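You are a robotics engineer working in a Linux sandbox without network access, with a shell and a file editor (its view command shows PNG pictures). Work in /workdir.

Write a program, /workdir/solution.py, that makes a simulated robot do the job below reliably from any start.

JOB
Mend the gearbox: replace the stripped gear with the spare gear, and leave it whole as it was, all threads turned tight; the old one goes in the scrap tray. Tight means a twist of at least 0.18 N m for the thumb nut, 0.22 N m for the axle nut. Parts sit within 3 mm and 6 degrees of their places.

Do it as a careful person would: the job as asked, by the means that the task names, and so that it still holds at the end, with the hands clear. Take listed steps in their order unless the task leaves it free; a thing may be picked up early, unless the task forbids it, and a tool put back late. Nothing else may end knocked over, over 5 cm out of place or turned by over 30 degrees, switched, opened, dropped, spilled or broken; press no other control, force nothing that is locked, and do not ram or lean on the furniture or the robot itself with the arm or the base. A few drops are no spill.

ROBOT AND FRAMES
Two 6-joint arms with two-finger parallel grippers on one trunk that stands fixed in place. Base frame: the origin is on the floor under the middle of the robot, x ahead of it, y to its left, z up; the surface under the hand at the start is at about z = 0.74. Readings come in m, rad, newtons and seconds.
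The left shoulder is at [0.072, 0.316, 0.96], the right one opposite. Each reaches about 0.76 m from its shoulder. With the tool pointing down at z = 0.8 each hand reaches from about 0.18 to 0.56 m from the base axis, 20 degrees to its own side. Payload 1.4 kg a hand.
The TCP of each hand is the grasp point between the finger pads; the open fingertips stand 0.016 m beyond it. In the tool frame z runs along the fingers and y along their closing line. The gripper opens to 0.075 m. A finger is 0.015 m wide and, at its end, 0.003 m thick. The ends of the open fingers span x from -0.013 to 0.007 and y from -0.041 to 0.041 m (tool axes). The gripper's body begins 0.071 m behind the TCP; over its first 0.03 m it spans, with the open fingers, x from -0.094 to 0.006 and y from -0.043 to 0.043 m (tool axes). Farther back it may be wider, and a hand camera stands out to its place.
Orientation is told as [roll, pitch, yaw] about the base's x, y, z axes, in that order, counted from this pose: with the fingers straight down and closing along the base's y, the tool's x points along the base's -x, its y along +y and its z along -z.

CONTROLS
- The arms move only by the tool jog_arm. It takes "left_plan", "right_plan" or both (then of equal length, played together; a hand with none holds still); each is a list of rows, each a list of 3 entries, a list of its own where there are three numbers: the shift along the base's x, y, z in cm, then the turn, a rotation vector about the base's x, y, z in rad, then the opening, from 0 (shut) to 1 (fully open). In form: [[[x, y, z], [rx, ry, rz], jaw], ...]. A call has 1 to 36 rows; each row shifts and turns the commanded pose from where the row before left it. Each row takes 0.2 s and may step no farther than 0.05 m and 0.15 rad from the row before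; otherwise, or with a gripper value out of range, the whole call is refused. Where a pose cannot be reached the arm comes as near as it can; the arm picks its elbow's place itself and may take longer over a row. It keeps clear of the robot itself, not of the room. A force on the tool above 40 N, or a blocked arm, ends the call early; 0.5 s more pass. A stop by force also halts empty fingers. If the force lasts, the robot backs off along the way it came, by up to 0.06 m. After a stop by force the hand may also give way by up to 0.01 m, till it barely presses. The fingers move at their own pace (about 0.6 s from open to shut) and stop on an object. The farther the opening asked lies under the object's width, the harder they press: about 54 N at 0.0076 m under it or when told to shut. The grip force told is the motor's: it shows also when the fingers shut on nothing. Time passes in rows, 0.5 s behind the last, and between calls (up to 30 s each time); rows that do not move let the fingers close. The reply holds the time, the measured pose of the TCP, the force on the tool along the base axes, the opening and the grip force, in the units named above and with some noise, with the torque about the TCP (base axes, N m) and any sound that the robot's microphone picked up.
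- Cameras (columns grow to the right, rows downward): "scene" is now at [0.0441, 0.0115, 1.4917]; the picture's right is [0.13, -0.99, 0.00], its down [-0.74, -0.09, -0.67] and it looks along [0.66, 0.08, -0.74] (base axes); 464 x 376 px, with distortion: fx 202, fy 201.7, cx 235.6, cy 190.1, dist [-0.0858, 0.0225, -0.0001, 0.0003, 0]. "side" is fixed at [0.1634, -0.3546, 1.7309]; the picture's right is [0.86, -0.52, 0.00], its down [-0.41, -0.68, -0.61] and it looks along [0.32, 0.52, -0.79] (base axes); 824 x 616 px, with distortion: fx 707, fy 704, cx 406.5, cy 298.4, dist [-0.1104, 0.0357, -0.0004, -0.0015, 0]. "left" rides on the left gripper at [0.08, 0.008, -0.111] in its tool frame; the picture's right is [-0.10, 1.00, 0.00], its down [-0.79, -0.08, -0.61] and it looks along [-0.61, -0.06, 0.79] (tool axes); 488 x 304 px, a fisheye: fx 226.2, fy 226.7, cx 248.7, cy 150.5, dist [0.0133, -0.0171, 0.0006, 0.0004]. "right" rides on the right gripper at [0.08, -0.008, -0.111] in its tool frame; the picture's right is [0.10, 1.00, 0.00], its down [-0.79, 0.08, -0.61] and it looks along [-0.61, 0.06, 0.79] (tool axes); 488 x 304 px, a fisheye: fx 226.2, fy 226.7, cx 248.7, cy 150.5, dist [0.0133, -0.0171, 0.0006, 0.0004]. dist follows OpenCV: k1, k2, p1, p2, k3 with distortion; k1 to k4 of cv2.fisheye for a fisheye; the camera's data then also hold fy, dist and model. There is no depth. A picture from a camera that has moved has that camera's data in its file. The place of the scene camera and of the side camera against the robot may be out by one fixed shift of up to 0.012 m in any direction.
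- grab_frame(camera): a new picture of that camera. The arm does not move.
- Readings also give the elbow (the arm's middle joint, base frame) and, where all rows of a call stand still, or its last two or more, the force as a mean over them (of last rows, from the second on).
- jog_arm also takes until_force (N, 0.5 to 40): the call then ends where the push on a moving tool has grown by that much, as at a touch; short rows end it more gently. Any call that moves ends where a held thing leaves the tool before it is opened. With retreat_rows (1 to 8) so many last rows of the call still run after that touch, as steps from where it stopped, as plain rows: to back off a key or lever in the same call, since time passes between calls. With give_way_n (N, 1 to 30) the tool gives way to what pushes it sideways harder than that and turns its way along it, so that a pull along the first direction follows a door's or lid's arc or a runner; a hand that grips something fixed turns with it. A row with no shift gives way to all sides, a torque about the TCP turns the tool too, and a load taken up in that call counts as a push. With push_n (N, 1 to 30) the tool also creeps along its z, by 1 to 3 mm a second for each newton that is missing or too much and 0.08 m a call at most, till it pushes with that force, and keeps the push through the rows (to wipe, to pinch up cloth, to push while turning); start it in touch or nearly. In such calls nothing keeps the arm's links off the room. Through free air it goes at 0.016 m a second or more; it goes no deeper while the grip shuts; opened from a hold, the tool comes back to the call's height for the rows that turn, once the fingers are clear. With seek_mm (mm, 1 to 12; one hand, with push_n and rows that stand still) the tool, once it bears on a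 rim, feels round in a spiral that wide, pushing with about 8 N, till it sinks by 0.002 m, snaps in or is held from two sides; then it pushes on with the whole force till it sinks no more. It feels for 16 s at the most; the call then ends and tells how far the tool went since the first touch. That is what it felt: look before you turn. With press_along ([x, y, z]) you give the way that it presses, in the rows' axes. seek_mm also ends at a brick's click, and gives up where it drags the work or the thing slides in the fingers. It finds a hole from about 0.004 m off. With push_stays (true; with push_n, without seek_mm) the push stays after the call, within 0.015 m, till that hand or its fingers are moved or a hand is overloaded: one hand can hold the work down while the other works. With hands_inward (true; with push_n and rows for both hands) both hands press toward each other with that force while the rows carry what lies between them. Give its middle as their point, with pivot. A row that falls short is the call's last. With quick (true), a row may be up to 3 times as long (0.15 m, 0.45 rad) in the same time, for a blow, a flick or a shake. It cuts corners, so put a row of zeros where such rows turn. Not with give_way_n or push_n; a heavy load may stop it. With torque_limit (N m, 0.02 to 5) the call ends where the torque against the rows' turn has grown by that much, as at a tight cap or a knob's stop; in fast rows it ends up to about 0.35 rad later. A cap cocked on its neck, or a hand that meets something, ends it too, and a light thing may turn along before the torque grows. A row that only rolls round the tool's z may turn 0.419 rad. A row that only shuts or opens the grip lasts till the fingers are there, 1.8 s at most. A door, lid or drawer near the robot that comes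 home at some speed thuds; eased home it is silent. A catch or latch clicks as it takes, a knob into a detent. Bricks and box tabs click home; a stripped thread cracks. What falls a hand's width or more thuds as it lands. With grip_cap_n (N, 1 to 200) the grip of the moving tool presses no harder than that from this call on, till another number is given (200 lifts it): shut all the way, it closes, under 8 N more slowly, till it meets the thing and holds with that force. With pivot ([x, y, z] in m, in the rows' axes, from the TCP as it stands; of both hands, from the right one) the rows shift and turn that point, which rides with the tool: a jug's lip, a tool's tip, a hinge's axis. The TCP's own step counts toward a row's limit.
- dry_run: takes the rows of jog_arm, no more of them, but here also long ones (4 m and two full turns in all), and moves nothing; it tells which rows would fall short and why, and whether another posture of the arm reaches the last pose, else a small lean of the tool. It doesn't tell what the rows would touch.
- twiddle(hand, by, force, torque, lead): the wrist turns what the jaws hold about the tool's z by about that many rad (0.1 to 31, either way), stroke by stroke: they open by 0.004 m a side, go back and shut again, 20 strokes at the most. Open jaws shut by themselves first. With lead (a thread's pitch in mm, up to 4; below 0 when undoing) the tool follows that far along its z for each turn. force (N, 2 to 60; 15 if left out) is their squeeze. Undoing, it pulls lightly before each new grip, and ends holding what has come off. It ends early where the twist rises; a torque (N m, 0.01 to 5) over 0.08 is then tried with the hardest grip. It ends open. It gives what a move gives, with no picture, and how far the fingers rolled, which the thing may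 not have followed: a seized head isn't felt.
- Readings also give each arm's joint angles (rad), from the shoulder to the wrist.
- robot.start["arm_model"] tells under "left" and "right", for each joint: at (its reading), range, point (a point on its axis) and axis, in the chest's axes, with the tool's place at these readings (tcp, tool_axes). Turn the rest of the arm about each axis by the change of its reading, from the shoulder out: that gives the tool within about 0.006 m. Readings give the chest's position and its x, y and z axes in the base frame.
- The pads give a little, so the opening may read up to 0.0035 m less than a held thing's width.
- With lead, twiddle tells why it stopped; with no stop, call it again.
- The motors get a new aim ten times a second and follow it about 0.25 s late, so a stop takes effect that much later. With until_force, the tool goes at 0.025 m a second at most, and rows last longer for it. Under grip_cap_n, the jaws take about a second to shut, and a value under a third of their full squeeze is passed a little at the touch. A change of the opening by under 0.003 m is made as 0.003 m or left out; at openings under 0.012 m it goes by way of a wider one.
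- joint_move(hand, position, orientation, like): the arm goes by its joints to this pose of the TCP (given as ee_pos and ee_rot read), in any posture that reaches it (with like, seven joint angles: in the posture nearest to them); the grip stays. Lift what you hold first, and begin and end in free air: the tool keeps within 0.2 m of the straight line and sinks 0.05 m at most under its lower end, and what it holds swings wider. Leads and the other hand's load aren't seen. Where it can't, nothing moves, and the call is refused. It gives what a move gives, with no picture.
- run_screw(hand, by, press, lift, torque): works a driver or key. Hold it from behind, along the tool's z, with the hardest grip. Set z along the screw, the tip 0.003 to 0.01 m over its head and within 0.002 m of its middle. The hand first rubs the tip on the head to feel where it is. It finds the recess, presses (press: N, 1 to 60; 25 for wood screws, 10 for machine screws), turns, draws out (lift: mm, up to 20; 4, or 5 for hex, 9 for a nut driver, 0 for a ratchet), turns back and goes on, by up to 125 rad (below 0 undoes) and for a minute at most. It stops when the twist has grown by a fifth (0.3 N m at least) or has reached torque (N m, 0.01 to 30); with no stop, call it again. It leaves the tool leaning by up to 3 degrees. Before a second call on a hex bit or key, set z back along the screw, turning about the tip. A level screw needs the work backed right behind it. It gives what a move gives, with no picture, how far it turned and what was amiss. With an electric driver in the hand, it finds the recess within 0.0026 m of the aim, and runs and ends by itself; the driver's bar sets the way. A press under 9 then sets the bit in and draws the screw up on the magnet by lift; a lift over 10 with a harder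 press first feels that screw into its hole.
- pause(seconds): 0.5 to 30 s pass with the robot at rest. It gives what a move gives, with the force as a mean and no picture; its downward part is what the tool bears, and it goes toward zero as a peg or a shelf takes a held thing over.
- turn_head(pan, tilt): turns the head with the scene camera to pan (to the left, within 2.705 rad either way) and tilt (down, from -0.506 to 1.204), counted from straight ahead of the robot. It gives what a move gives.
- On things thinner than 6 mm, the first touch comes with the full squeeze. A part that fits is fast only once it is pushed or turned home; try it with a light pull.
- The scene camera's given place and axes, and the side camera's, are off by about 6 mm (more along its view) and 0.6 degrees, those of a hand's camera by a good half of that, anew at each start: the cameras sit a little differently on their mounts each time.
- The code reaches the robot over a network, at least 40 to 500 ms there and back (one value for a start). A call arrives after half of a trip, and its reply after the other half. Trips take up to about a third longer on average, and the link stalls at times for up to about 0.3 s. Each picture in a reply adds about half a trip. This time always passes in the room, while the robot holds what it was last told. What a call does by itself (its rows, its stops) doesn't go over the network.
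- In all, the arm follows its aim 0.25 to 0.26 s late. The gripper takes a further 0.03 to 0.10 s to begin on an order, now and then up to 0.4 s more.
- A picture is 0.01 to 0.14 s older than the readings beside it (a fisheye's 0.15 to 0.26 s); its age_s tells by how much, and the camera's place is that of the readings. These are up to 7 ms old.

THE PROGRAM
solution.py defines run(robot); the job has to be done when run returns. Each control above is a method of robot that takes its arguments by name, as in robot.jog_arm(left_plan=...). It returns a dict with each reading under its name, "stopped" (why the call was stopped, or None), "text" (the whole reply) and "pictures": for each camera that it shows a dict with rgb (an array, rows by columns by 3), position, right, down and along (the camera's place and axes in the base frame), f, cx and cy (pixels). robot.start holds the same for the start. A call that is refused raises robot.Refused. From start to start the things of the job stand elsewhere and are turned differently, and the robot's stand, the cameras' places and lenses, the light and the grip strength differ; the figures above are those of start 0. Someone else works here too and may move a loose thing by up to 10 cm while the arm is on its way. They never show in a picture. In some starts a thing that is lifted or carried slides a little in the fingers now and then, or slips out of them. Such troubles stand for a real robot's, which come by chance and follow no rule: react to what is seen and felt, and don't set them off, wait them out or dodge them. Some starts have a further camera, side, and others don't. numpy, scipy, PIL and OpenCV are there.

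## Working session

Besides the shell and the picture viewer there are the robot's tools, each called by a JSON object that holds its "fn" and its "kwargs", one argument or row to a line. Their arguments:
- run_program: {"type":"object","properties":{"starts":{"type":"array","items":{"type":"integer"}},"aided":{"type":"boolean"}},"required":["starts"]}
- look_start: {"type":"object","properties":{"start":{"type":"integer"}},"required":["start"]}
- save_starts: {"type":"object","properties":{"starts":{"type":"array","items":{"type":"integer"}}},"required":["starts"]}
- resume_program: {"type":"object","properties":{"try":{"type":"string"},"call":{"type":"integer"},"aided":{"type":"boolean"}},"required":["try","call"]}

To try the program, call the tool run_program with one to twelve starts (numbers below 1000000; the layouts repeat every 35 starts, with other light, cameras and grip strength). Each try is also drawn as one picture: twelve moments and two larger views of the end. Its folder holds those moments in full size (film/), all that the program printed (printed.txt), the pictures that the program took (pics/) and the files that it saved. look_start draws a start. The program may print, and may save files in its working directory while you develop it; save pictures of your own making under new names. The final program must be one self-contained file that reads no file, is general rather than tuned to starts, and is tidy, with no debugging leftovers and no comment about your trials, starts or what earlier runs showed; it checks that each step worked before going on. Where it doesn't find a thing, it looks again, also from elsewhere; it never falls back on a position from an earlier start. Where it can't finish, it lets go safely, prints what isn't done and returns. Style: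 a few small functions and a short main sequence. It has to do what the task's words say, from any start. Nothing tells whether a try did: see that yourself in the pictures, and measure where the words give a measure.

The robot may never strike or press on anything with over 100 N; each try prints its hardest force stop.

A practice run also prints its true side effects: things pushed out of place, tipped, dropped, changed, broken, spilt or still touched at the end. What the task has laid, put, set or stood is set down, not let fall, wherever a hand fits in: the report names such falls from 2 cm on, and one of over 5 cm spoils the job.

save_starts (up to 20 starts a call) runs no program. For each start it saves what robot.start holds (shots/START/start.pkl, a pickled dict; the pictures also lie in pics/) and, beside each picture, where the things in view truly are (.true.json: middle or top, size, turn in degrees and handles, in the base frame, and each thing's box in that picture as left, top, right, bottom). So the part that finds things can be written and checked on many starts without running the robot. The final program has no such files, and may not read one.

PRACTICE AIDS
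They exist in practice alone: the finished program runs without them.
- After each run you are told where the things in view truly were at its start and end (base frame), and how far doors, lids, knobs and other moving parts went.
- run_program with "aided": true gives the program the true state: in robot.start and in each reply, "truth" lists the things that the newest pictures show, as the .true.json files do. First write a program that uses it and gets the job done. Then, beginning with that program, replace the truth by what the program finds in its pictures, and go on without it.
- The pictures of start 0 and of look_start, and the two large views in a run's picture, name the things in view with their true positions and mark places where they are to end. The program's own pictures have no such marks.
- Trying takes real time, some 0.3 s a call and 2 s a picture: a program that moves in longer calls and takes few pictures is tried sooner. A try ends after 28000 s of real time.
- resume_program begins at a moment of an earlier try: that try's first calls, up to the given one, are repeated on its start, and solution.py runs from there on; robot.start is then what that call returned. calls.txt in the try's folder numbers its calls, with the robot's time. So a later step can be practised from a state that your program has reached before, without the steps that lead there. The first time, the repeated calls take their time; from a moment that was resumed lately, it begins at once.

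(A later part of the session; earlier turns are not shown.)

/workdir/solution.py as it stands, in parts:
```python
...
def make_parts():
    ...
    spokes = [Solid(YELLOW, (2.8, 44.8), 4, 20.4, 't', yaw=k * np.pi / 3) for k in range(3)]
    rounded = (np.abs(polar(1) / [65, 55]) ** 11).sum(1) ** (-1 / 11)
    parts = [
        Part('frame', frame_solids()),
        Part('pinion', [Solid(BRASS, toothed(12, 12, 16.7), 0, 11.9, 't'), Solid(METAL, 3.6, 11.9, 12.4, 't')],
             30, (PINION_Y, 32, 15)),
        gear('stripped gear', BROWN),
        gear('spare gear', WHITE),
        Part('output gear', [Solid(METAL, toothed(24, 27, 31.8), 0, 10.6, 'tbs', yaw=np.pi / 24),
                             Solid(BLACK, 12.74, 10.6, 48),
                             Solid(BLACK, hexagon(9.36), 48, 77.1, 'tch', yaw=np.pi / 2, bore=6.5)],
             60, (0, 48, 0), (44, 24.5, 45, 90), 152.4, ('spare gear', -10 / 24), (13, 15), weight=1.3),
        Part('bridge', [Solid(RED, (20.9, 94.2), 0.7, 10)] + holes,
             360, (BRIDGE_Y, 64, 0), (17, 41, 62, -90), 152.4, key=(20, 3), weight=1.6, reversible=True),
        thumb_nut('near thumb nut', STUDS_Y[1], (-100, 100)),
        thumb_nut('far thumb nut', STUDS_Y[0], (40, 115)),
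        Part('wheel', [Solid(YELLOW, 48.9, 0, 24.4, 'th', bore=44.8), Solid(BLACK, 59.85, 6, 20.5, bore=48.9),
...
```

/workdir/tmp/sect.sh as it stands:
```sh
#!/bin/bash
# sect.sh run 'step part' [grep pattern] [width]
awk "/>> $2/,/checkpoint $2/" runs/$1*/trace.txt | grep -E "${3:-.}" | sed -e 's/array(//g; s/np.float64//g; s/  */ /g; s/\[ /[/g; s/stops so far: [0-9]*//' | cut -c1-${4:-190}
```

```bash
cd /workdir; cp solution.py attic/solution_046.py; tmp/sect.sh 046_start186 'put_on output gear' 'hold|move l  off|nudge' 190 | sed -e 's/output gear //' | cut -c1-165 | head -42
```

```text
 hold 152/0.48 [-4.8 0.1 58.4] [39.9 -1.5] at [475.4 235.7 892.4] -3 [([478., 244., 921.]), -91.0, 7)]
 hold 149/0.56 [-6.7 0.5 63.4] [36.2 -2. ] at [474.9 237.3 888.1] -1 [([479., 244., 921.]), -90.0, 9)]
 hold 151/0.56 [-6.3 0.8 63.4] [24.1 -6.9] at [474.6 237.2 884. ] -2 [([479., 245., 916.]), -91.0, 10)]
 hold 150/0.57 [-5.9 1. 63.4] [19.1 -8. ] at [474.6 237.2 883.9] -1 [([479., 245., 916.]), -90.0, 10)]
 hold 150/0.56 [-5.7 0.9 63.4] [17.3 -6.3] at [474.7 237.1 883.8] -1 [([479., 245., 916.]), -90.0, 10)]
 hold 149/0.57 [-5.5 0.6 63.4] [17.4 -2.3] at [474.9 237. 883.7] -2 [([479., 245., 916.]), -90.0, 10)]
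 hold 151/0.55 [-5.1 0.9 63.4] [10.9 -8.5] at [474.7 237.2 883.9] -1 [([479., 245., 916.]), -90.0, 10)]
 hold 151/0.57 [-4.7 0.7 63.4] [3.2 -5.1] at [474.8 237.1 884.3] -1 [([479., 245., 917.]), -90.0, 10)]
 hold 151/0.56 [-4.6 0.8 63.4] [8.1 -7.6] at [474.6 237.3 883.6] -1 [([479., 245., 916.]), -90.0, 10)]
 hold 152/0.57 [-4.3 0.7 63.4] [3.9 -4.5] at [474.6 237.2 884. ] -1 [([479., 245., 916.]), -90.0, 10)]
 hold 152/0.57 [-4.1 0.7 63.4] [1.6 -5.8] at [474.6 237.3 883.9] -1 [([479., 245., 916.]), -90.0, 10)]
 hold 152/0.57 [-3.9 0.6 63.4] [0.8 -5.5] at [474.6 237.1 884. ] -1 [([479., 245., 916.]), -90.0, 10)]
 hold 151/0.57 [-3.4 0.5 63.4] [-7.4 -5. ] at [474.6 237.3 884.3] -1 [([479., 246., 916.]), -90.0, 10)]
 hold 151/0.57 [-3.2 0.5 63.4] [-9.1 -4.2] at [475. 236.7 882.9] -1 [([479., 246., 916.]), -90.0, 10)]
 hold 152/0.57 [-3.1 0.5 63.4] [-16.2 -2.2] at [474.5 237. 883.9] -1 [([479., 246., 916.]), -90.0, 10)]
 hold 153/0.57 [-3. 0.5 63.4] [-15.1 -3.3] at [474.6 237.1 883.9] -1 [([479., 246., 916.]), -90.0, 10)]
 hold 152/0.58 [-2.7 0.5 63.4] [-21.5 -4. ] at [474.9 236.7 882.9] -1 [([479., 246., 916.]), -90.0, 10)]
 hold 152/0.57 [-2.6 0.4 63.4] [-20.8 -3.3] at [474.8 237. 883. ] -1 [([479., 246., 916.]), -90.0, 10)]
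 hold 154/0.57 [-2.6 0.4 63.4] [-24.4 -0.7] at [474.6 236.8 883.4] -1 [([478., 246., 916.]), -90.0, 10)]
 hold 153/0.56 [-2.3 0.4 63.4] [-29.6 -2.3] at [474.8 236.7 882.7] -1 [([478., 246., 916.]), -90.0, 10)]
 hold 152/0.53 [-2.1 0.6 63.4] [-43.6 -4.2] at [474.6 236.5 883. ] -1 [([479., 246., 916.]), -90.0, 10)]
 hold 155/0.54 [-2.2 0.5 63.4] [-32.3 -3. ] at [474.6 237.1 882.8] -1 [([478., 245., 916.]), -90.0, 9)]
 hold 152/0.56 [-1.5 0.5 63.4] [-62. -2.3] at [474.7 236.3 882.6] -1 [([478., 246., 916.]), -90.0, 10)]
 hold 151/0.61 [-2. 0.2 65.9] [-84.9 -3.2] at [474.5 237.2 880. ] -1 [([478., 245., 916.]), -91.0, 9)]
 hold 150/0.60 [-1.8 0.4 65.9] [-94.1 -5.6] at [474.4 236.9 879.7] -1 [([478., 244., 915.]), -90.0, 7)]
 hold 151/0.59 [-2. 0.3 65.9] [-69.8 -3. ] at [474.4 237.5 879.2] -1 [([478., 244., 915.]), -91.0, 7)]
 hold 152/0.61 [-1.6 0.2 65.9] [-93.4 -3.3] at [474.5 236.8 879.7] -1 [([478., 244., 916.]), -90.0, 8)]
 hold 166/0.62 [-1.2 0.7 65.9] [-113.8 -14.1] at [402.2 207.1 778.5] -108 [([403., 209., 815.]), 161.0, 2)]
690 t1832 nudge [1.8 -0.4] tcp [-108.6 -43.8 43.3] yaw -20
694 t1845 move l off [0.5 -0.4 124.8 -1.3 0.2 2094.8] miss [0.4 -0.3 0.3] F [-5.1 0.2 -3.2] w 24.8 
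695 t1846 move l off [-0.6 -0.6 119.4 3.2 1.5 2092.8] miss [-0.5 -0.6 -1. ] F [4.3 0.4 -0.4] w 24.8 
 hold 149/0.63 [-1.7 -0.2 43.2] [1.6 2.4] off [-3.8 -1.3 117.8 -4.3 -18. 2085.1] 119 [([504., 248., 944.]), -90.0, 0)]
698 t1851 move l off [1.3 0.3 110.5 -6.1 -4.5 2093.2] miss [1. 0.2 2.1] F [-4.5 -0.7 -2.1] w 24.8 
 hold 148/0.68 [-1.7 -0.2 43.2] [-1.9 1.6] off [1. -0.2 111. -4.3 -1.1 2093.6] 120 [([508., 250., 937.]), -90.0, 0)]
700 t1854 nudge [-1. 0.2] off [0. -0.3 111.3 0.6 -0.2 2093.4]
701 t1856 move l off [0.4 -0.3 96.9 1.1 0.1 2093.3] miss [0.4 -0.3 -0.4] F [4.4 0. 0.8] w 24.8 
702 t1859 move l off [0.4 -0.2 83.6 2.1 0.6 2093.5] miss [0.5 -0.2 0.7] F [4.6 -0.2 -0.3] w 24.8 
703 t1861 move l off [-0.2 -0.4 69.4 3.4 0.9 2091.9] miss [-0.1 -0.5 -0.2] F [2.1 -0.6 0.3] w 24.8 
704 t1864 move l off [-0.2 -0.4 56.3 3.7 1.4 2092.3] miss [-0.1 -0.4 0.9] F [-0.1 0.1 0.2] w 24.8 
705 t1867 move l off [-0.6 -0.7 44. 6.2 2.7 2091.8] miss [-0.4 -0.7 1.6] F [0.2 0.4 0.4] w 24.8 
706 t1869 move l off [-0.7 -0.4 30.5 4.6 1.7 2091.2] miss [-0.5 -0.4 0.5] F [0.4 0.2 0.2] w 24.8 
707 t1872 move l off [-0.4 -0.2 18.3 3.9 -1.1 2092. ] miss [-0.3 -0.3 1.8] F [0.3 -0.1 0.2] w 24.8 
```

```bash
cd /workdir; tmp/sect.sh 046_start184 'put_on spare gear' 'hold|Trouble|<<|>>' 190 | sed -e 's/spare gear //' | cut -c1-165 | head -48
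```

```text
>> put_on spare gear
>> fetch spare gear
>> upright_poses spare gear
<< makeshift left [692.6 99.1 775.1] yaw -30 lean 52 w 27 False 
<< sight True 
<< makeshift left [680.9 91. 768.9] yaw -45 lean 52 w 27 False 
<< sight True 
<< hover_over left [679.8 96. 768.9] yaw -48 lean 52 w 27 False cpu 2.0
 hold 108/0.27 [22.8 -0. 24.6] [-786.5 2.1] at [682.3 91.3 757.3] 6 [([684., 93., 769.]), 82.0, 1)]
>> park
<< free_spot [359.1 40.5 742.3] up [7. -5. 100.] yaw 13 
 hold 98/0.43 [24.2 -0.7 24.6] [-786.4 -14.6] at [360.2 45.2 781.1] 14 [([361., 47., 794.]), 88.0, 7)]
<< is_bare True 
<< set_down True 
>> upright_poses spare gear
<< sight True 
<< hover_over left [366. 35.7 772.1] yaw -56 lean 10 w 27 True 
Trouble: the left the fingers.
>> free_hands
>> put_on spare gear
>> fetch spare gear
>> stray_poses spare gear
>> inspect spare gear
<< inspect True cpu 5.0 [359.4 37.5 740. ] up [0. 0. 100.] yaw -16 [([360., 41., 754.]), 93.0, 0)]
<< sight True 
<< hover_over left [359.7 38.4 772.1] yaw -51 lean 10 w 27 True 
>> pecks
 hold 83/0.45 [4.5 -0.5 32.8] [-185. 11.8] off [-1.8 -4. 54.8 6.5 -0.9 1257.1] -18 [([504., 104., 843.]), 90.0, 0)]
 hold 83/0.43 [4.7 -0.5 32.8] [-193.8 13.4] off [-2.3 -1. 39.9 16.8 2.4 1242.6] -19 [([504., 107., 828.]), 89.0, 0)]
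 hold 81/0.40 [4.8 -0.6 32.8] [-196.8 16.4] off [1. -1.2 15.4 -2.9 5.3 1246. ] -19 [([507., 107., 804.]), 89.0, 1)]
 hold 85/0.45 [4.7 -0.5 32.8] [-192.4 17.1] off [1. -1.3 11.8 -8.5 2.4 1252.7] -18 [([507., 107., 800.]), 90.0, 2)]
 hold 84/0.43 [4.7 -0.5 32.8] [-194. 17.3] off [1.1 -1.4 11.7 -6.6 0.3 1247.4] -19 [([507., 107., 800.]), 89.0, 2)]
 hold 81/0.44 [4.8 -0.6 32.8] [-202.9 15.2] off [1.1 -1.2 16.6 -0.3 -5. 1281.7] -17 [([507., 107., 805.]), 91.0, 1)]
 hold 81/0.41 [4.9 -0.7 32.8] [-202.5 21.5] off [1. -1.7 8.8 -13.8 7.5 1208.9] -21 [([507., 107., 797.]), 87.0, 1)]
 hold 86/0.43 [5. -0.6 32.8] [-211.2 20.7] off [1.4 -1.6 8.6 -12.7 2.2 1304.6] -15 [([507., 107., 797.]), 93.0, 1)]
 hold 74/0.44 [5.2 -0.8 32.8] [-222.2 23.2] off [1.1 -1.6 14.4 -10.9 0.7 1170.5] -23 [([507., 107., 802.]), 85.0, 1)]
 hold 85/0.40 [5.3 -0.8 32.8] [-226.2 19.6] off [1.2 -1.6 10.5 -10.1 -4.7 1240.7] -19 [([507., 107., 799.]), 89.0, 1)]
 hold 85/0.46 [5.4 -0.8 32.8] [-235.3 21.1] off [1.5 -1.8 11.5 -11.9 -3. 1365.4] -12 [([507., 107., 800.]), 96.0, 1)]
 hold 68/0.44 [5.6 -0.9 32.8] [-246.3 24.6] off [0.9 -1.7 17.3 -4.3 -0.6 1127. ] -26 [([507., 107., 805.]), 83.0, 1)]
 hold 84/0.47 [5.7 -0.8 32.8] [-253.5 21.2] off [1.5 -1.7 11.2 -9.8 2.1 1400.2] -10 [([507., 107., 800.]), 99.0, 1)]
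 hold 81/0.42 [5.9 -0.8 32.8] [-263.5 18.9] off [1.3 -2.1 11.5 -16.9 4. 1265.1] -18 [([507., 107., 800.]), 90.0, 2)]
 hold 79/0.43 [6.1 -0.8 32.8] [-276.8 22. ] off [1.3 -1.9 11.2 -7.2 1.9 1249. ] -19 [([507., 107., 800.]), 90.0, 1)]
 hold 79/0.46 [6.3 -0.7 32.8] [-285.2 22. ] off [1.4 -2. 11.1 -7.4 1. 1249.3] -19 [([507., 107., 800.]), 90.0, 1)]
 hold 81/0.45 [6.4 -0.7 32.8] [-298.3 18.7] off [1.5 -2. 10.8 -2.6 0.4 1263. ] -18 [([507., 107., 799.]), 90.0, 1)]
 hold 75/0.43 [6.6 -0.7 32.8] [-309.9 16.6] off [1.6 -2.3 10.8 -3.8 -12.1 1222.8] -20 [([507., 107., 799.]), 88.0, 1)]
 hold 77/0.46 [6.8 -0.8 32.8] [-318.1 21.4] off [1.7 -2.2 10.7 4.7 -12.1 1233. ] -20 [([507., 107., 799.]), 88.0, 1)]
 hold 69/0.47 [6.8 -1. 32.8] [-322.3 28. ] off [1.8 -2.6 10.3 -6.4 -14.1 1164.5] -23 [([507., 107., 799.]), 84.0, 1)]
 hold 71/0.46 [6.9 -1. 32.8] [-325.9 28.9] off [1.9 -2.6 10. -3.1 -15.7 1173.4] -23 [([507., 107., 799.]), 85.0, 1)]
```

```bash
cd /workdir && wc -l src/*.py && ls attic
```

```text
  267 src/arm.py
  216 src/bench.py
  813 src/job.py
   98 src/parts.py
  511 src/vis.py
 1905 total
arm.py
crops.py
dbg.py
dev_032.py
devlog.py
fitfinger.py
kin.py
model0.py
model1.py
parts.py
shapefit.py
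show.py
solution_032.py
solution_037.py
solution_042.py
solution_046.py
src_026
src_028
src_029
src_032
src_033
src_034
src_037
src_041
src_042
src_046
t1.py
t10.py
t11.py
t12.py
t2.py
t3.py
t4.py
t5.py
t6.py
t7.py
t8.py
t9.py
vis.py
```

```bash
cd /workdir && sed -n 1,420p src/job.py
```

```text
from bench import *


# ---------------------------------------------------------------- finding the things

class Lost(Failed):
    """A loose part is not to be found, or can't be gripped where it lies."""


def on_table(T):
    return upright([*T[:2, 3], TABLE_Z], yaw_of(T))


def wake(bench, arm):
    """Raise the open hand and learn how its camera sits."""
    arm.resync()
    bench.move(arm, raised(arm.tool, 0.97 - arm.tool[2, 3]))
    for y, yaw in ((0.2, -0.9), (0.12, -1.4), (0.3, -0.3)):
        bench.move(arm, hand_pose([0.28, y * arm.sign, 0.97], yaw * arm.sign))
        if arm.calibrate() > SEEN:
            return
    raise Failed(f'the {arm.side} camera does not show the fingers')


def gearbox_poses(bench, view):
    """Where the gearbox may stand: under something like its axle nut, turned so that its bridge lies on red."""
    nut, bridge = bench.parts['axle nut'], bench.parts['bridge']
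    level = np.array([0, 0, nut.seat[2, 3]])
    end = apply(bridge.seat, np.array([[x, y, 0.01] for x in (-0.015, 0.015) for y in np.linspace(-0.09, -0.03, 7)]))
    for _, T in likely_poses(view, nut, np.array([0.5, view.T[1, 3], TABLE_Z]) + level, 0.25, [], ANY):
        poses = [upright(T[:3, 3] - level, yaw) for yaw in np.radians(np.arange(0, 360, 3))]
        red = [view.likeness[view.pixels(view.project(apply(G, end)))][:, RED].mean() for G in poses]
        yield poses[np.argmax(ndimage.gaussian_filter1d(red, 2, mode='wrap'))]


def find_gearbox(bench):
    arm, whole = bench.left, [part for part in bench.parts.values() if part.name not in ('spare gear', 'tray')]
    for y in (0.26, 0.1, 0.34):
        bench.travel(arm, hand_pose([0.41, y, 0.99], 0, 0.35))
        view = arm.view()
        for T in list(gearbox_poses(bench, view)):
            bench.mounted, arm.error = whole, np.zeros(6)
            for part in whole:
                part.T = T @ part.seat
            bench.fit(view, arm, None, ADRIFT, WIDE)
            if (bench.gearbox_found() or 0) > SEEN:
                return
        bench.mounted, arm.error = [], np.zeros(6)
        for part in whole:
            part.T = None
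    raise Failed('the gearbox was not found')


def square_up(bench):
    """Look at the gearbox from several places, and set its pose so that the hand's way between them agrees."""
    arm, seen, read = bench.left, [], []
    for offset in ([-0.04, -0.05, 0.2], [-0.04, 0.05, 0.2], [-0.04, -0.05, 0.2], [-0.04, -0.16, 0.2]):
        bench.travel(arm, hand_pose(bench.frame.T[:3, 3] + offset, 0, 0.15))
        view = arm.view()
        bench.fit(view, arm, None, ADRIFT, WIDE)
        for part in (bench.parts['wheel'], bench.parts['axle nut']):
            examine(view, part, [part.T], bench.standing(part), ON_SEAT)
        bench.fit(view, arm)
        if (bench.gearbox_found() or 0) > SEEN:
            seen.append(apply(inv(bench.frame.T), arm.tool[:3, 3])[:2] @ [1, 1j])
            read.append(arm.reading[:2, 3] @ [1, 1j])
        if len(seen) > 1:
            yaw = np.angle(np.vdot(np.array(seen) - np.mean(seen), np.array(read) - np.mean(read)))
            origin = np.mean(read) - np.mean(seen) * np.exp(1j * yaw)
            change = upright([origin.real, origin.imag, TABLE_Z], yaw) @ inv(bench.frame.T)
            arm.correct(change @ arm.tool)
            for part in bench.mounted:
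                part.T = change @ part.T
    if len(seen) < 3:
        raise Failed('the gearbox could not be measured')


def views_of_table(bench):
    """Pictures of the table from the head and, from more and more places, from the left hand."""
    yield bench.overview()
    if not bench.held:
        bench.left.opening = OPEN
        for x, y, yaw in ((-0.02, 0, 0), (0.03, -0.08, 1.5), (-0.12, -0.15, -0.5), (-0.18, -0.1, 0), (-0.15, 0.05, 0.8),
                          (0.03, 0.08, -1.5), (-0.17, 0.08, -1.6)):
            bench.travel(bench.left, hand_pose(bench.frame.T[:3, 3] + [x, y, 0.22], yaw, 0.15))
            yield bench.look(bench.left)
            yield bench.overview()
    for pan in (0.4, -0.4, 0.0):
        bench.robot.turn_head(pan=pan, tilt=1.0)
        yield bench.overview()


def upright_poses(bench, part):
    """Poses in which a loose thing may stand on the table: the last one known, then what ever more pictures suggest."""
    if part.T is not None and not part.upset:
        yield part.T
    part.T = None
    for view in views_of_table(bench):
        for score, T in likely_poses(view, part, np.array([0.5, 0.18, TABLE_Z]), 0.52, bench.standing()):
            if score > 0.35:
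                part.upset = False
                yield T
                part.T = None


def vantages(bench, part, p):
    """Arms and poses from which a part at p can be seen closely."""
    heights = height_map(bench.standing(), 0.012)
    for arm, lean, off in product(bench.arms, (0.15, -0.3, 0.6, 0.85), (0.7, -0.7, 1.5, -1.5, 0)):
        tool = hand_pose(p, arm.chain.bearing(p) + off, lean) @ pose([0, 0, -0.045 - part.height / 2])
        tool = raised(tool, lift_needed(heights, tool, OPEN) + 0.012)
        if bench.has_room(arm, tool, OPEN, heights, BARELY):
            yield arm, tool


def inspect(bench, part, p):
    """Look closely at a place from two sides; whether the part lies there, and if so note how."""
    part.T, views = None, []
    for arm, tool in list(islice(vantages(bench, part, p), 2)):
        arm.opening = OPEN
        bench.travel(arm, tool)
        views.append(bench.look(arm))
    T = find_lie(views, part, p, bench.standing())
    if T is not None and part.reversible and T[2, 2] < 0:
        T = T @ pose([0, 0, part.height], rotation([0, np.pi, 0]))
    part.upset = T is None or T[2, 2] < 0.97 or T[2, 3] > TABLE_Z + 0.006
    part.T = T if part.upset else on_table(T)
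    return T is not None


def stray_poses(bench, part):
    """Poses of a part that may lie in any way: where it was last known, then where most pictures have its colour."""
    if part.T is not None and inspect(bench, part, apply(part.T, part.middle)):
        yield part.T
    part.T = None
    votes = [(p, 1 if view.fisheye else 0.2) for view in views_of_table(bench)
             for p in stray_places(view, part, bench.standing()) if 0.17 < p[0] < 0.72]
    for _ in range(8):
        if votes:
            best = max(votes, key=lambda vote: sum(weight for p, weight in votes if norm(p - vote[0]) < 0.03))[0]
            votes = [vote for vote in votes if norm(vote[0] - best) > 0.04]
            if inspect(bench, part, best):
                yield part.T


def sight(bench, arm, part, reach=NEAR):
    """Whether a picture from where the hand is shows the loose thing, where it was thought to be or near there.

    If its edges show well nowhere, faint ones will do where its colour bears them out."""
    view, guess, others = bench.look(arm), part.T, bench.standing(part)
    error, slack = arm.error, TRACKED if arm is bench.left else ADRIFT
    near_by = [] if part.upset else likely_poses(view, part, guess[:3, 3], 0.12, others)
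    guesses = [guess] + [T if part.is_long else upright(T[:3, 3], yaw_of(guess)) for _, T in near_by]
    for allowance, part.T in product((0, 0.14), guesses):
        arm.error = error
        bench.fit(view, arm, part, slack, reach)
        find_turn(view, part, others)
        arm.error = error
        bench.fit(view, arm, part, slack, reach)
        if part.shown > 15 and part.found > SEEN - allowance * (part.upset or colour_gain(view, part, others) > 0.75):
            return True
    arm.error, part.T = error, guess
    return False


# ---------------------------------------------------------------- taking from the table

Grasp = namedtuple('Grasp', 'arm tool width opening as_wished')
LEANS = np.radians([-34, 47])  # as far as the hand can lean near the table


def grasp_yaw(bench, arm, lean, part, T, heights, margins):
    """The handiest yaw, if any, for gripping a part that stands at T in the way it has to be held on its seat."""
    bearing, period = arm.chain.bearing(T[:3, 3]), part.period or 0.25
    first = wrapped(yaw_of(T) + bench.hand_yaw(part) - yaw_of(bench.seat(part)) - bearing, period)
    for off in sorted(first + period * np.arange(-8, 9), key=abs):
        tool = grasp_pose(part, T[:3, 3], bearing + off, lean)
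        if abs(off) < 2 and bench.has_room(arm, tool, part.opening, heights, margins):
            return bearing + off


def ways_round(bench, part):
    """Cost, arm, tool pose and width of the grips on a part that lies in any way; the cheap ones can set it upright."""
    axis = part.T[:3, 1 if part.is_long else 2]
    yaws, leans = np.arctan2(axis[1], axis[0]) + np.arange(24) * np.pi / 12, np.r_[np.linspace(*LEANS, 10), 0.9]
    waists, stations = enumerate(part.waists), (0, -0.025, 0.025, -0.055, 0.055) if part.is_long else (0,)
    for (rank, (z, width, angle)), y, arm, yaw, lean in product(waists, stations, bench.arms, yaws, leans):
        tool = hand_pose(apply(part.T, np.array([0, y, z])), yaw, lean) @ pose(-PAD)
        off = abs(wrapped(yaw - arm.chain.bearing(tool[:3, 3])))
        askew = np.arcsin(min(1, abs(tool[:3, 1] @ axis)))
        if off < 2 and abs(askew - angle) < 0.3:
            upright_at = lean_of(inv(part.T) @ tool)
            tilt_left = abs(upright_at - np.clip(upright_at, *LEANS)) + 2 * askew
            awkward = 0.2 * abs(lean) + 0.1 * abs(upright_at) + 0.05 * off + 0.2 * rank + 0.3 * (arm is bench.right)
            yield tilt_left + awkward + 6 * abs(y), arm, tool, width


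def makeshift(bench, part):
    """The best grasp that a part allows as it lies, or None."""
    heights = {margins: np.maximum(height_map(bench.standing(part), margins.gap), height_map([part], 0.004))
               for margins in (ROOMY, EASY, BARELY)}
    choices = sorted(product(ways_round(bench, part), heights), key=lambda choice: choice[0][0] - 2 * choice[1].elbow)
    for (_, arm, tool, width), margins in choices:
        opening, waist = min(width + 0.018, OPEN), apply(tool, PAD)
        tool = raised(tool, lift_needed(heights[margins], tool, opening))
        if (apply(tool, hand_points(opening))[:, 2].min() < waist[2] - 0.002
                and bench.has_room(arm, tool, opening, heights[margins], margins)):
            return Grasp(arm, tool, width, opening, False)


def choose_grasp(bench, part, arm, lean):
    """The grasp with this arm and lean if the part can be had so, else a makeshift."""
    heights = height_map(bench.standing(part), EASY.gap)
    yaw = None if part.upset else grasp_yaw(bench, arm, lean, part, part.T, heights, EASY)
    if yaw is None:
        return makeshift(bench, part)
    return Grasp(arm, grasp_pose(part, part.T[:3, 3], yaw, lean), part.width, part.opening, True)


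def hover_over(bench, part, arm, lean):
    """Stand a hand over a loose part and see it there; the grasp for it, or None."""
    for _ in range(3):
        grasp, guess = choose_grasp(bench, part, arm, lean), part.T
        if grasp is None:
            return None
        grasp.arm.opening, top = grasp.opening, apply(guess, part.hull)[:, 2].max()
        bench.travel(grasp.arm, raised(grasp.tool, max(0.035, top + 0.028 - grasp.tool[2, 3])))
        if not sight(bench, grasp.arm, part):
            return None
        shift, turn = np.split(difference(part.T, guess), 2)
        if norm(shift) < 0.006 and (part.upset or norm(turn) < 0.15):
            follow = pose(shift) if part.upset else part.T @ inv(guess)
            return grasp._replace(tool=follow @ grasp.tool)


def locate(bench, part, arm, lean):
    """Find a loose part and stand a hand over it; return how that hand is to take it."""
    bench.loosen(part)
    seen = None
    for search in (stray_poses, upright_poses) if part.upset else (upright_poses, stray_poses):
        for part.T in search(bench, part) if seen is None else ():
            grasp = hover_over(bench, part, arm, lean)
            if grasp:
                return grasp
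            seen = part.T if search is stray_poses else None
    part.T, part.upset = seen, True
    raise Lost(f'the {part.name} is nowhere to be had')


def come_to(bench, arm, goal):
    bench.move(arm, goal, speed=0.006)
    bench.trim(arm, goal, 0.0015)
    if arm.tool[2, 3] > goal[2, 3] + 0.006:
        bench.barred.append(goal)
        bench.move(arm, raised(arm.tool, 0.02), speed=0.01)
        raise Failed('something is in the way of the fingers')


def take(bench, arm, part, width):
    opening = arm.opening
    arm.grip(0, grip_cap_n=200)
    if abs(arm.width - width) > 0.006:
        bench.barred.append(arm.tool)
        arm.grip(opening)
        raise Failed(f'the fingers missed the {part.name}')
    bench.hold(arm, part)


def fetch(bench, part, arm, lean):
    """Take a loose part with this arm and lean, first setting it upright or elsewhere if it can't be had so."""
    for _ in range(6):
        grasp = locate(bench, part, arm, lean)
        part.upset = True
        come_to(bench, grasp.arm, grasp.tool)
        take(bench, grasp.arm, part, grasp.width)
        bench.move(grasp.arm, raised(grasp.arm.tool, 0.025), speed=0.01)
        if grasp.as_wished:
            return
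        bench.check_hold(grasp.arm)
        park(bench, arm, lean)
    raise Failed(f'the {part.name} could not be gripped as needed')


# ---------------------------------------------------------------- setting down

def stance(part, in_hand):
    """The pose in which a hand at yaw 0 leaves its part at the table's origin, as upright as the hand can lean."""
    T = hand_pose(np.zeros(3), 0, np.clip(lean_of(inv(in_hand)), *LEANS)) @ in_hand
    T[:3, 3] -= [*apply(T, part.middle)[:2], apply(T, part.points)[:, 2].min() - TABLE_Z]
    return raised(T, max(0, lift_needed(height_map([], 0), T @ inv(in_hand), part.opening) - 0.003))


def is_upright(T):
    return T[2, 2] > 0.985


def spots_near(near, handing_over):
    """Places on the table, the nearest first; the strip that both arms reach is kept for a hand-over."""
    end, start = (0.09, 0.04) if handing_over else (0.62, 0.16)
    spots = [np.array([x, y, 0]) for x in np.arange(0.28, 0.55, 0.02) for y in np.arange(-0.16, end, 0.02)]
    outlying = lambda p: max(0, start - p[1]) + max(0, abs(p[0] - 0.4) - 0.08)
    return sorted(spots, key=lambda p: norm((p - near)[:2]) + 2 * outlying(p))


def free_spot(bench, part, in_hand, arm, near, next_arm, next_lean):
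    """A pose on the table in which a part can be left by this arm, and taken again with the next arm and lean."""
    stood, spots = stance(part, in_hand), spots_near(near, bench.right in (arm, next_arm))
    others = bench.standing(part) + bench.taken
    future = others + list(bench.reserved.values())
    for things, gap, margins in ((future, 0.028, ROOMY), (future, 0.014, ROOMY), (others, 0.014, EASY)):
        wide, close = height_map(things, gap), height_map(things, margins.gap)
        has_room = lambda tool: bench.has_room(arm, tool, part.opening, close, margins)
        for p, off in product(spots, (0, 0.5, -0.5, 1, -1, 1.5, -1.5)):
            T = upright(p, arm.chain.bearing(p) + off) @ stood
            X, tool = apply(T, part.hull), T @ inv(in_hand)
            if (X[:, 0].min() > 0.245 and X[:, 1].max() < bench.frame.T[1, 3] + 0.25
                    and wide[cells(X)].max() < TABLE_Z + 0.001 and has_room(tool)):
                leaning_back = hand_pose(tool[:3, 3] + [0, 0, 0.01], yaw_of(tool), LEANS[int(lean_of(tool) < 0)])
                if (has_room(leaning_back) if not is_upright(T)
                        else grasp_yaw(bench, next_arm, next_lean, part, on_table(T), close, margins) is not None):
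                    return T
    raise Failed(f'there is no free spot for the {part.name}')


def reserve_spot(bench, part):
    seat = bench.seat(part)
    in_hand = inv(grasp_pose(part, seat[:3, 3], bench.hand_yaw(part), part.lean)) @ seat
    spot = free_spot(bench, part, in_hand, bench.left, seat[:3, 3] + [0, 0.15, 0], bench.left, part.lean)
    bench.reserved[part] = part.stand_in(spot)


def set_down(bench, T):
    """From just above, lower the held part to the pose T and leave it there; False if something is in the way."""
    arm, part = bench.holder, bench.held
    for depth in (0.004, 0.009, 0.014):
        goal = raised(T, -depth) @ inv(bench.in_hand)
        bench.move(arm, goal, speed=0.006)
        if arm.tool[2, 3] > goal[2, 3] + 0.002:
            break
    stands = arm.tool @ bench.in_hand
    if stands[2, 3] > T[2, 3] + 0.008:
        bench.move(arm, raised(arm.tool, 0.03), speed=0.01)
        return False
    part.upset = not is_upright(T)
    part.T = stands if part.upset else on_table(stands)
    bench.let_go(arm)
    return True


def park(bench, next_arm, next_lean):
    """Leave the held part on a spot that is seen to be bare, for that arm to take again with that lean."""
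    arm, part = bench.holder, bench.held
    near = bench.reserved.pop(part, part).T[:3, 3]
    for attempt in range(4):
        T = free_spot(bench, part, bench.in_hand, arm, near, next_arm, next_lean)
        bench.travel(arm, raised(T, 0.04) @ inv(bench.in_hand))
        view = bench.check_hold(arm)
        if (attempt == 3 or is_bare(view, apply(T, part.hull), bench.standing() + [part])) and set_down(bench, T):
            bench.parked += [part] * (not part.upset)
            return bench.rest(arm) if arm is not next_arm else None
        bench.taken.append(part.stand_in(T))
    raise Failed(f'something is in the way of the {part.name}')


# ---------------------------------------------------------------- off and on the gearbox

# where to aim, try after try: in steps along and across the hand, and in shares of a part's span of turns
SHIFTS = [(0, 0), (1, 0), (0, 0), (-1, 0), (2, 0), (0, 1), (0, -1), (1, 1), (1, -1), (-2, 0), (3, 0), (-1, 1), (-1, -1)]
SHIFTS += [shift[::-1] for shift in SHIFTS]
TURNS = (0, 0, 0, 0.1, -0.1, 0.25, -0.25, 0, 0.4, -0.4, 0.5)


def plan_hold(bench, part):
    """Choose the hand's lean at a part's seat and, for a nut, the widest span of yaws through which it can turn so.

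    At the least of a nut's leans the wrist stands right over it, and the arm's long links keep still."""
    top = bench.seat(part)[:3, 3] + [0, 0, part.run]
    sweep = yaw_of(bench.frame.T) + np.radians(np.arange(part.sweep[0], part.sweep[1] + 1, 5))
    yaws, leans = (sweep, [10, 15, 20, 25]) if part.pitch else (np.array([bench.hand_yaw(part)]), [0, 10, 20])
    for margins, lean in product((EASY, BARELY), np.radians(leans)):
        spans, count = ndimage.label([bench.left.shortfall(grasp_pose(part, top, yaw, lean), margins) < 0.005
                                      for yaw in yaws])
        span = max((yaws[spans == k + 1] for k in range(count)), key=len, default=[])
        if len(span) > len(yaws) / 2:
            part.lean, part.span = lean, (span[0], span[-1])
            return
    raise Failed(f'the {part.name} is out of reach')


def overlook(bench):
    """Put the open left hand where its camera shows the whole gearbox."""
    bench.left.opening = OPEN
    bench.travel(bench.left, hand_pose(bench.frame.T[:3, 3] + [-0.04, -0.04, 0.2], 0, 0.15))


def height_on_pin(bench, part):
    """How far above its seat a part is on its pin, as the left hand sees it from where it is; None if it isn't on."""
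    bench.loosen(part)
    known, seat = part.T, bench.seat(part)
    part.T = seat = seat if known is None or part.is_long else upright(seat[:3, 3], yaw_of(known))
    guesses = [raised(seat, height) for height in np.arange(0, part.clear - part.seat[2, 3], 0.005)]
    if examine(bench.look(bench.left), part, guesses, bench.standing(part), ON_PIN):
        return (part.T - seat)[2, 3]
    part.T = known


def is_on_pin(bench, part):
    if part in bench.parked or any(np.array_equal(p.seat, part.seat) for p in bench.mounted):
        return part in bench.mounted
    if part.T is not None and norm((part.T - bench.seat(part))[:2, 3]) > 0.1:
        return False
    overlook(bench)
    return height_on_pin(bench, part) is not None


def is_seated(bench, part):
    height = height_on_pin(bench, part)
    return height is not None and height < 0.0025
```

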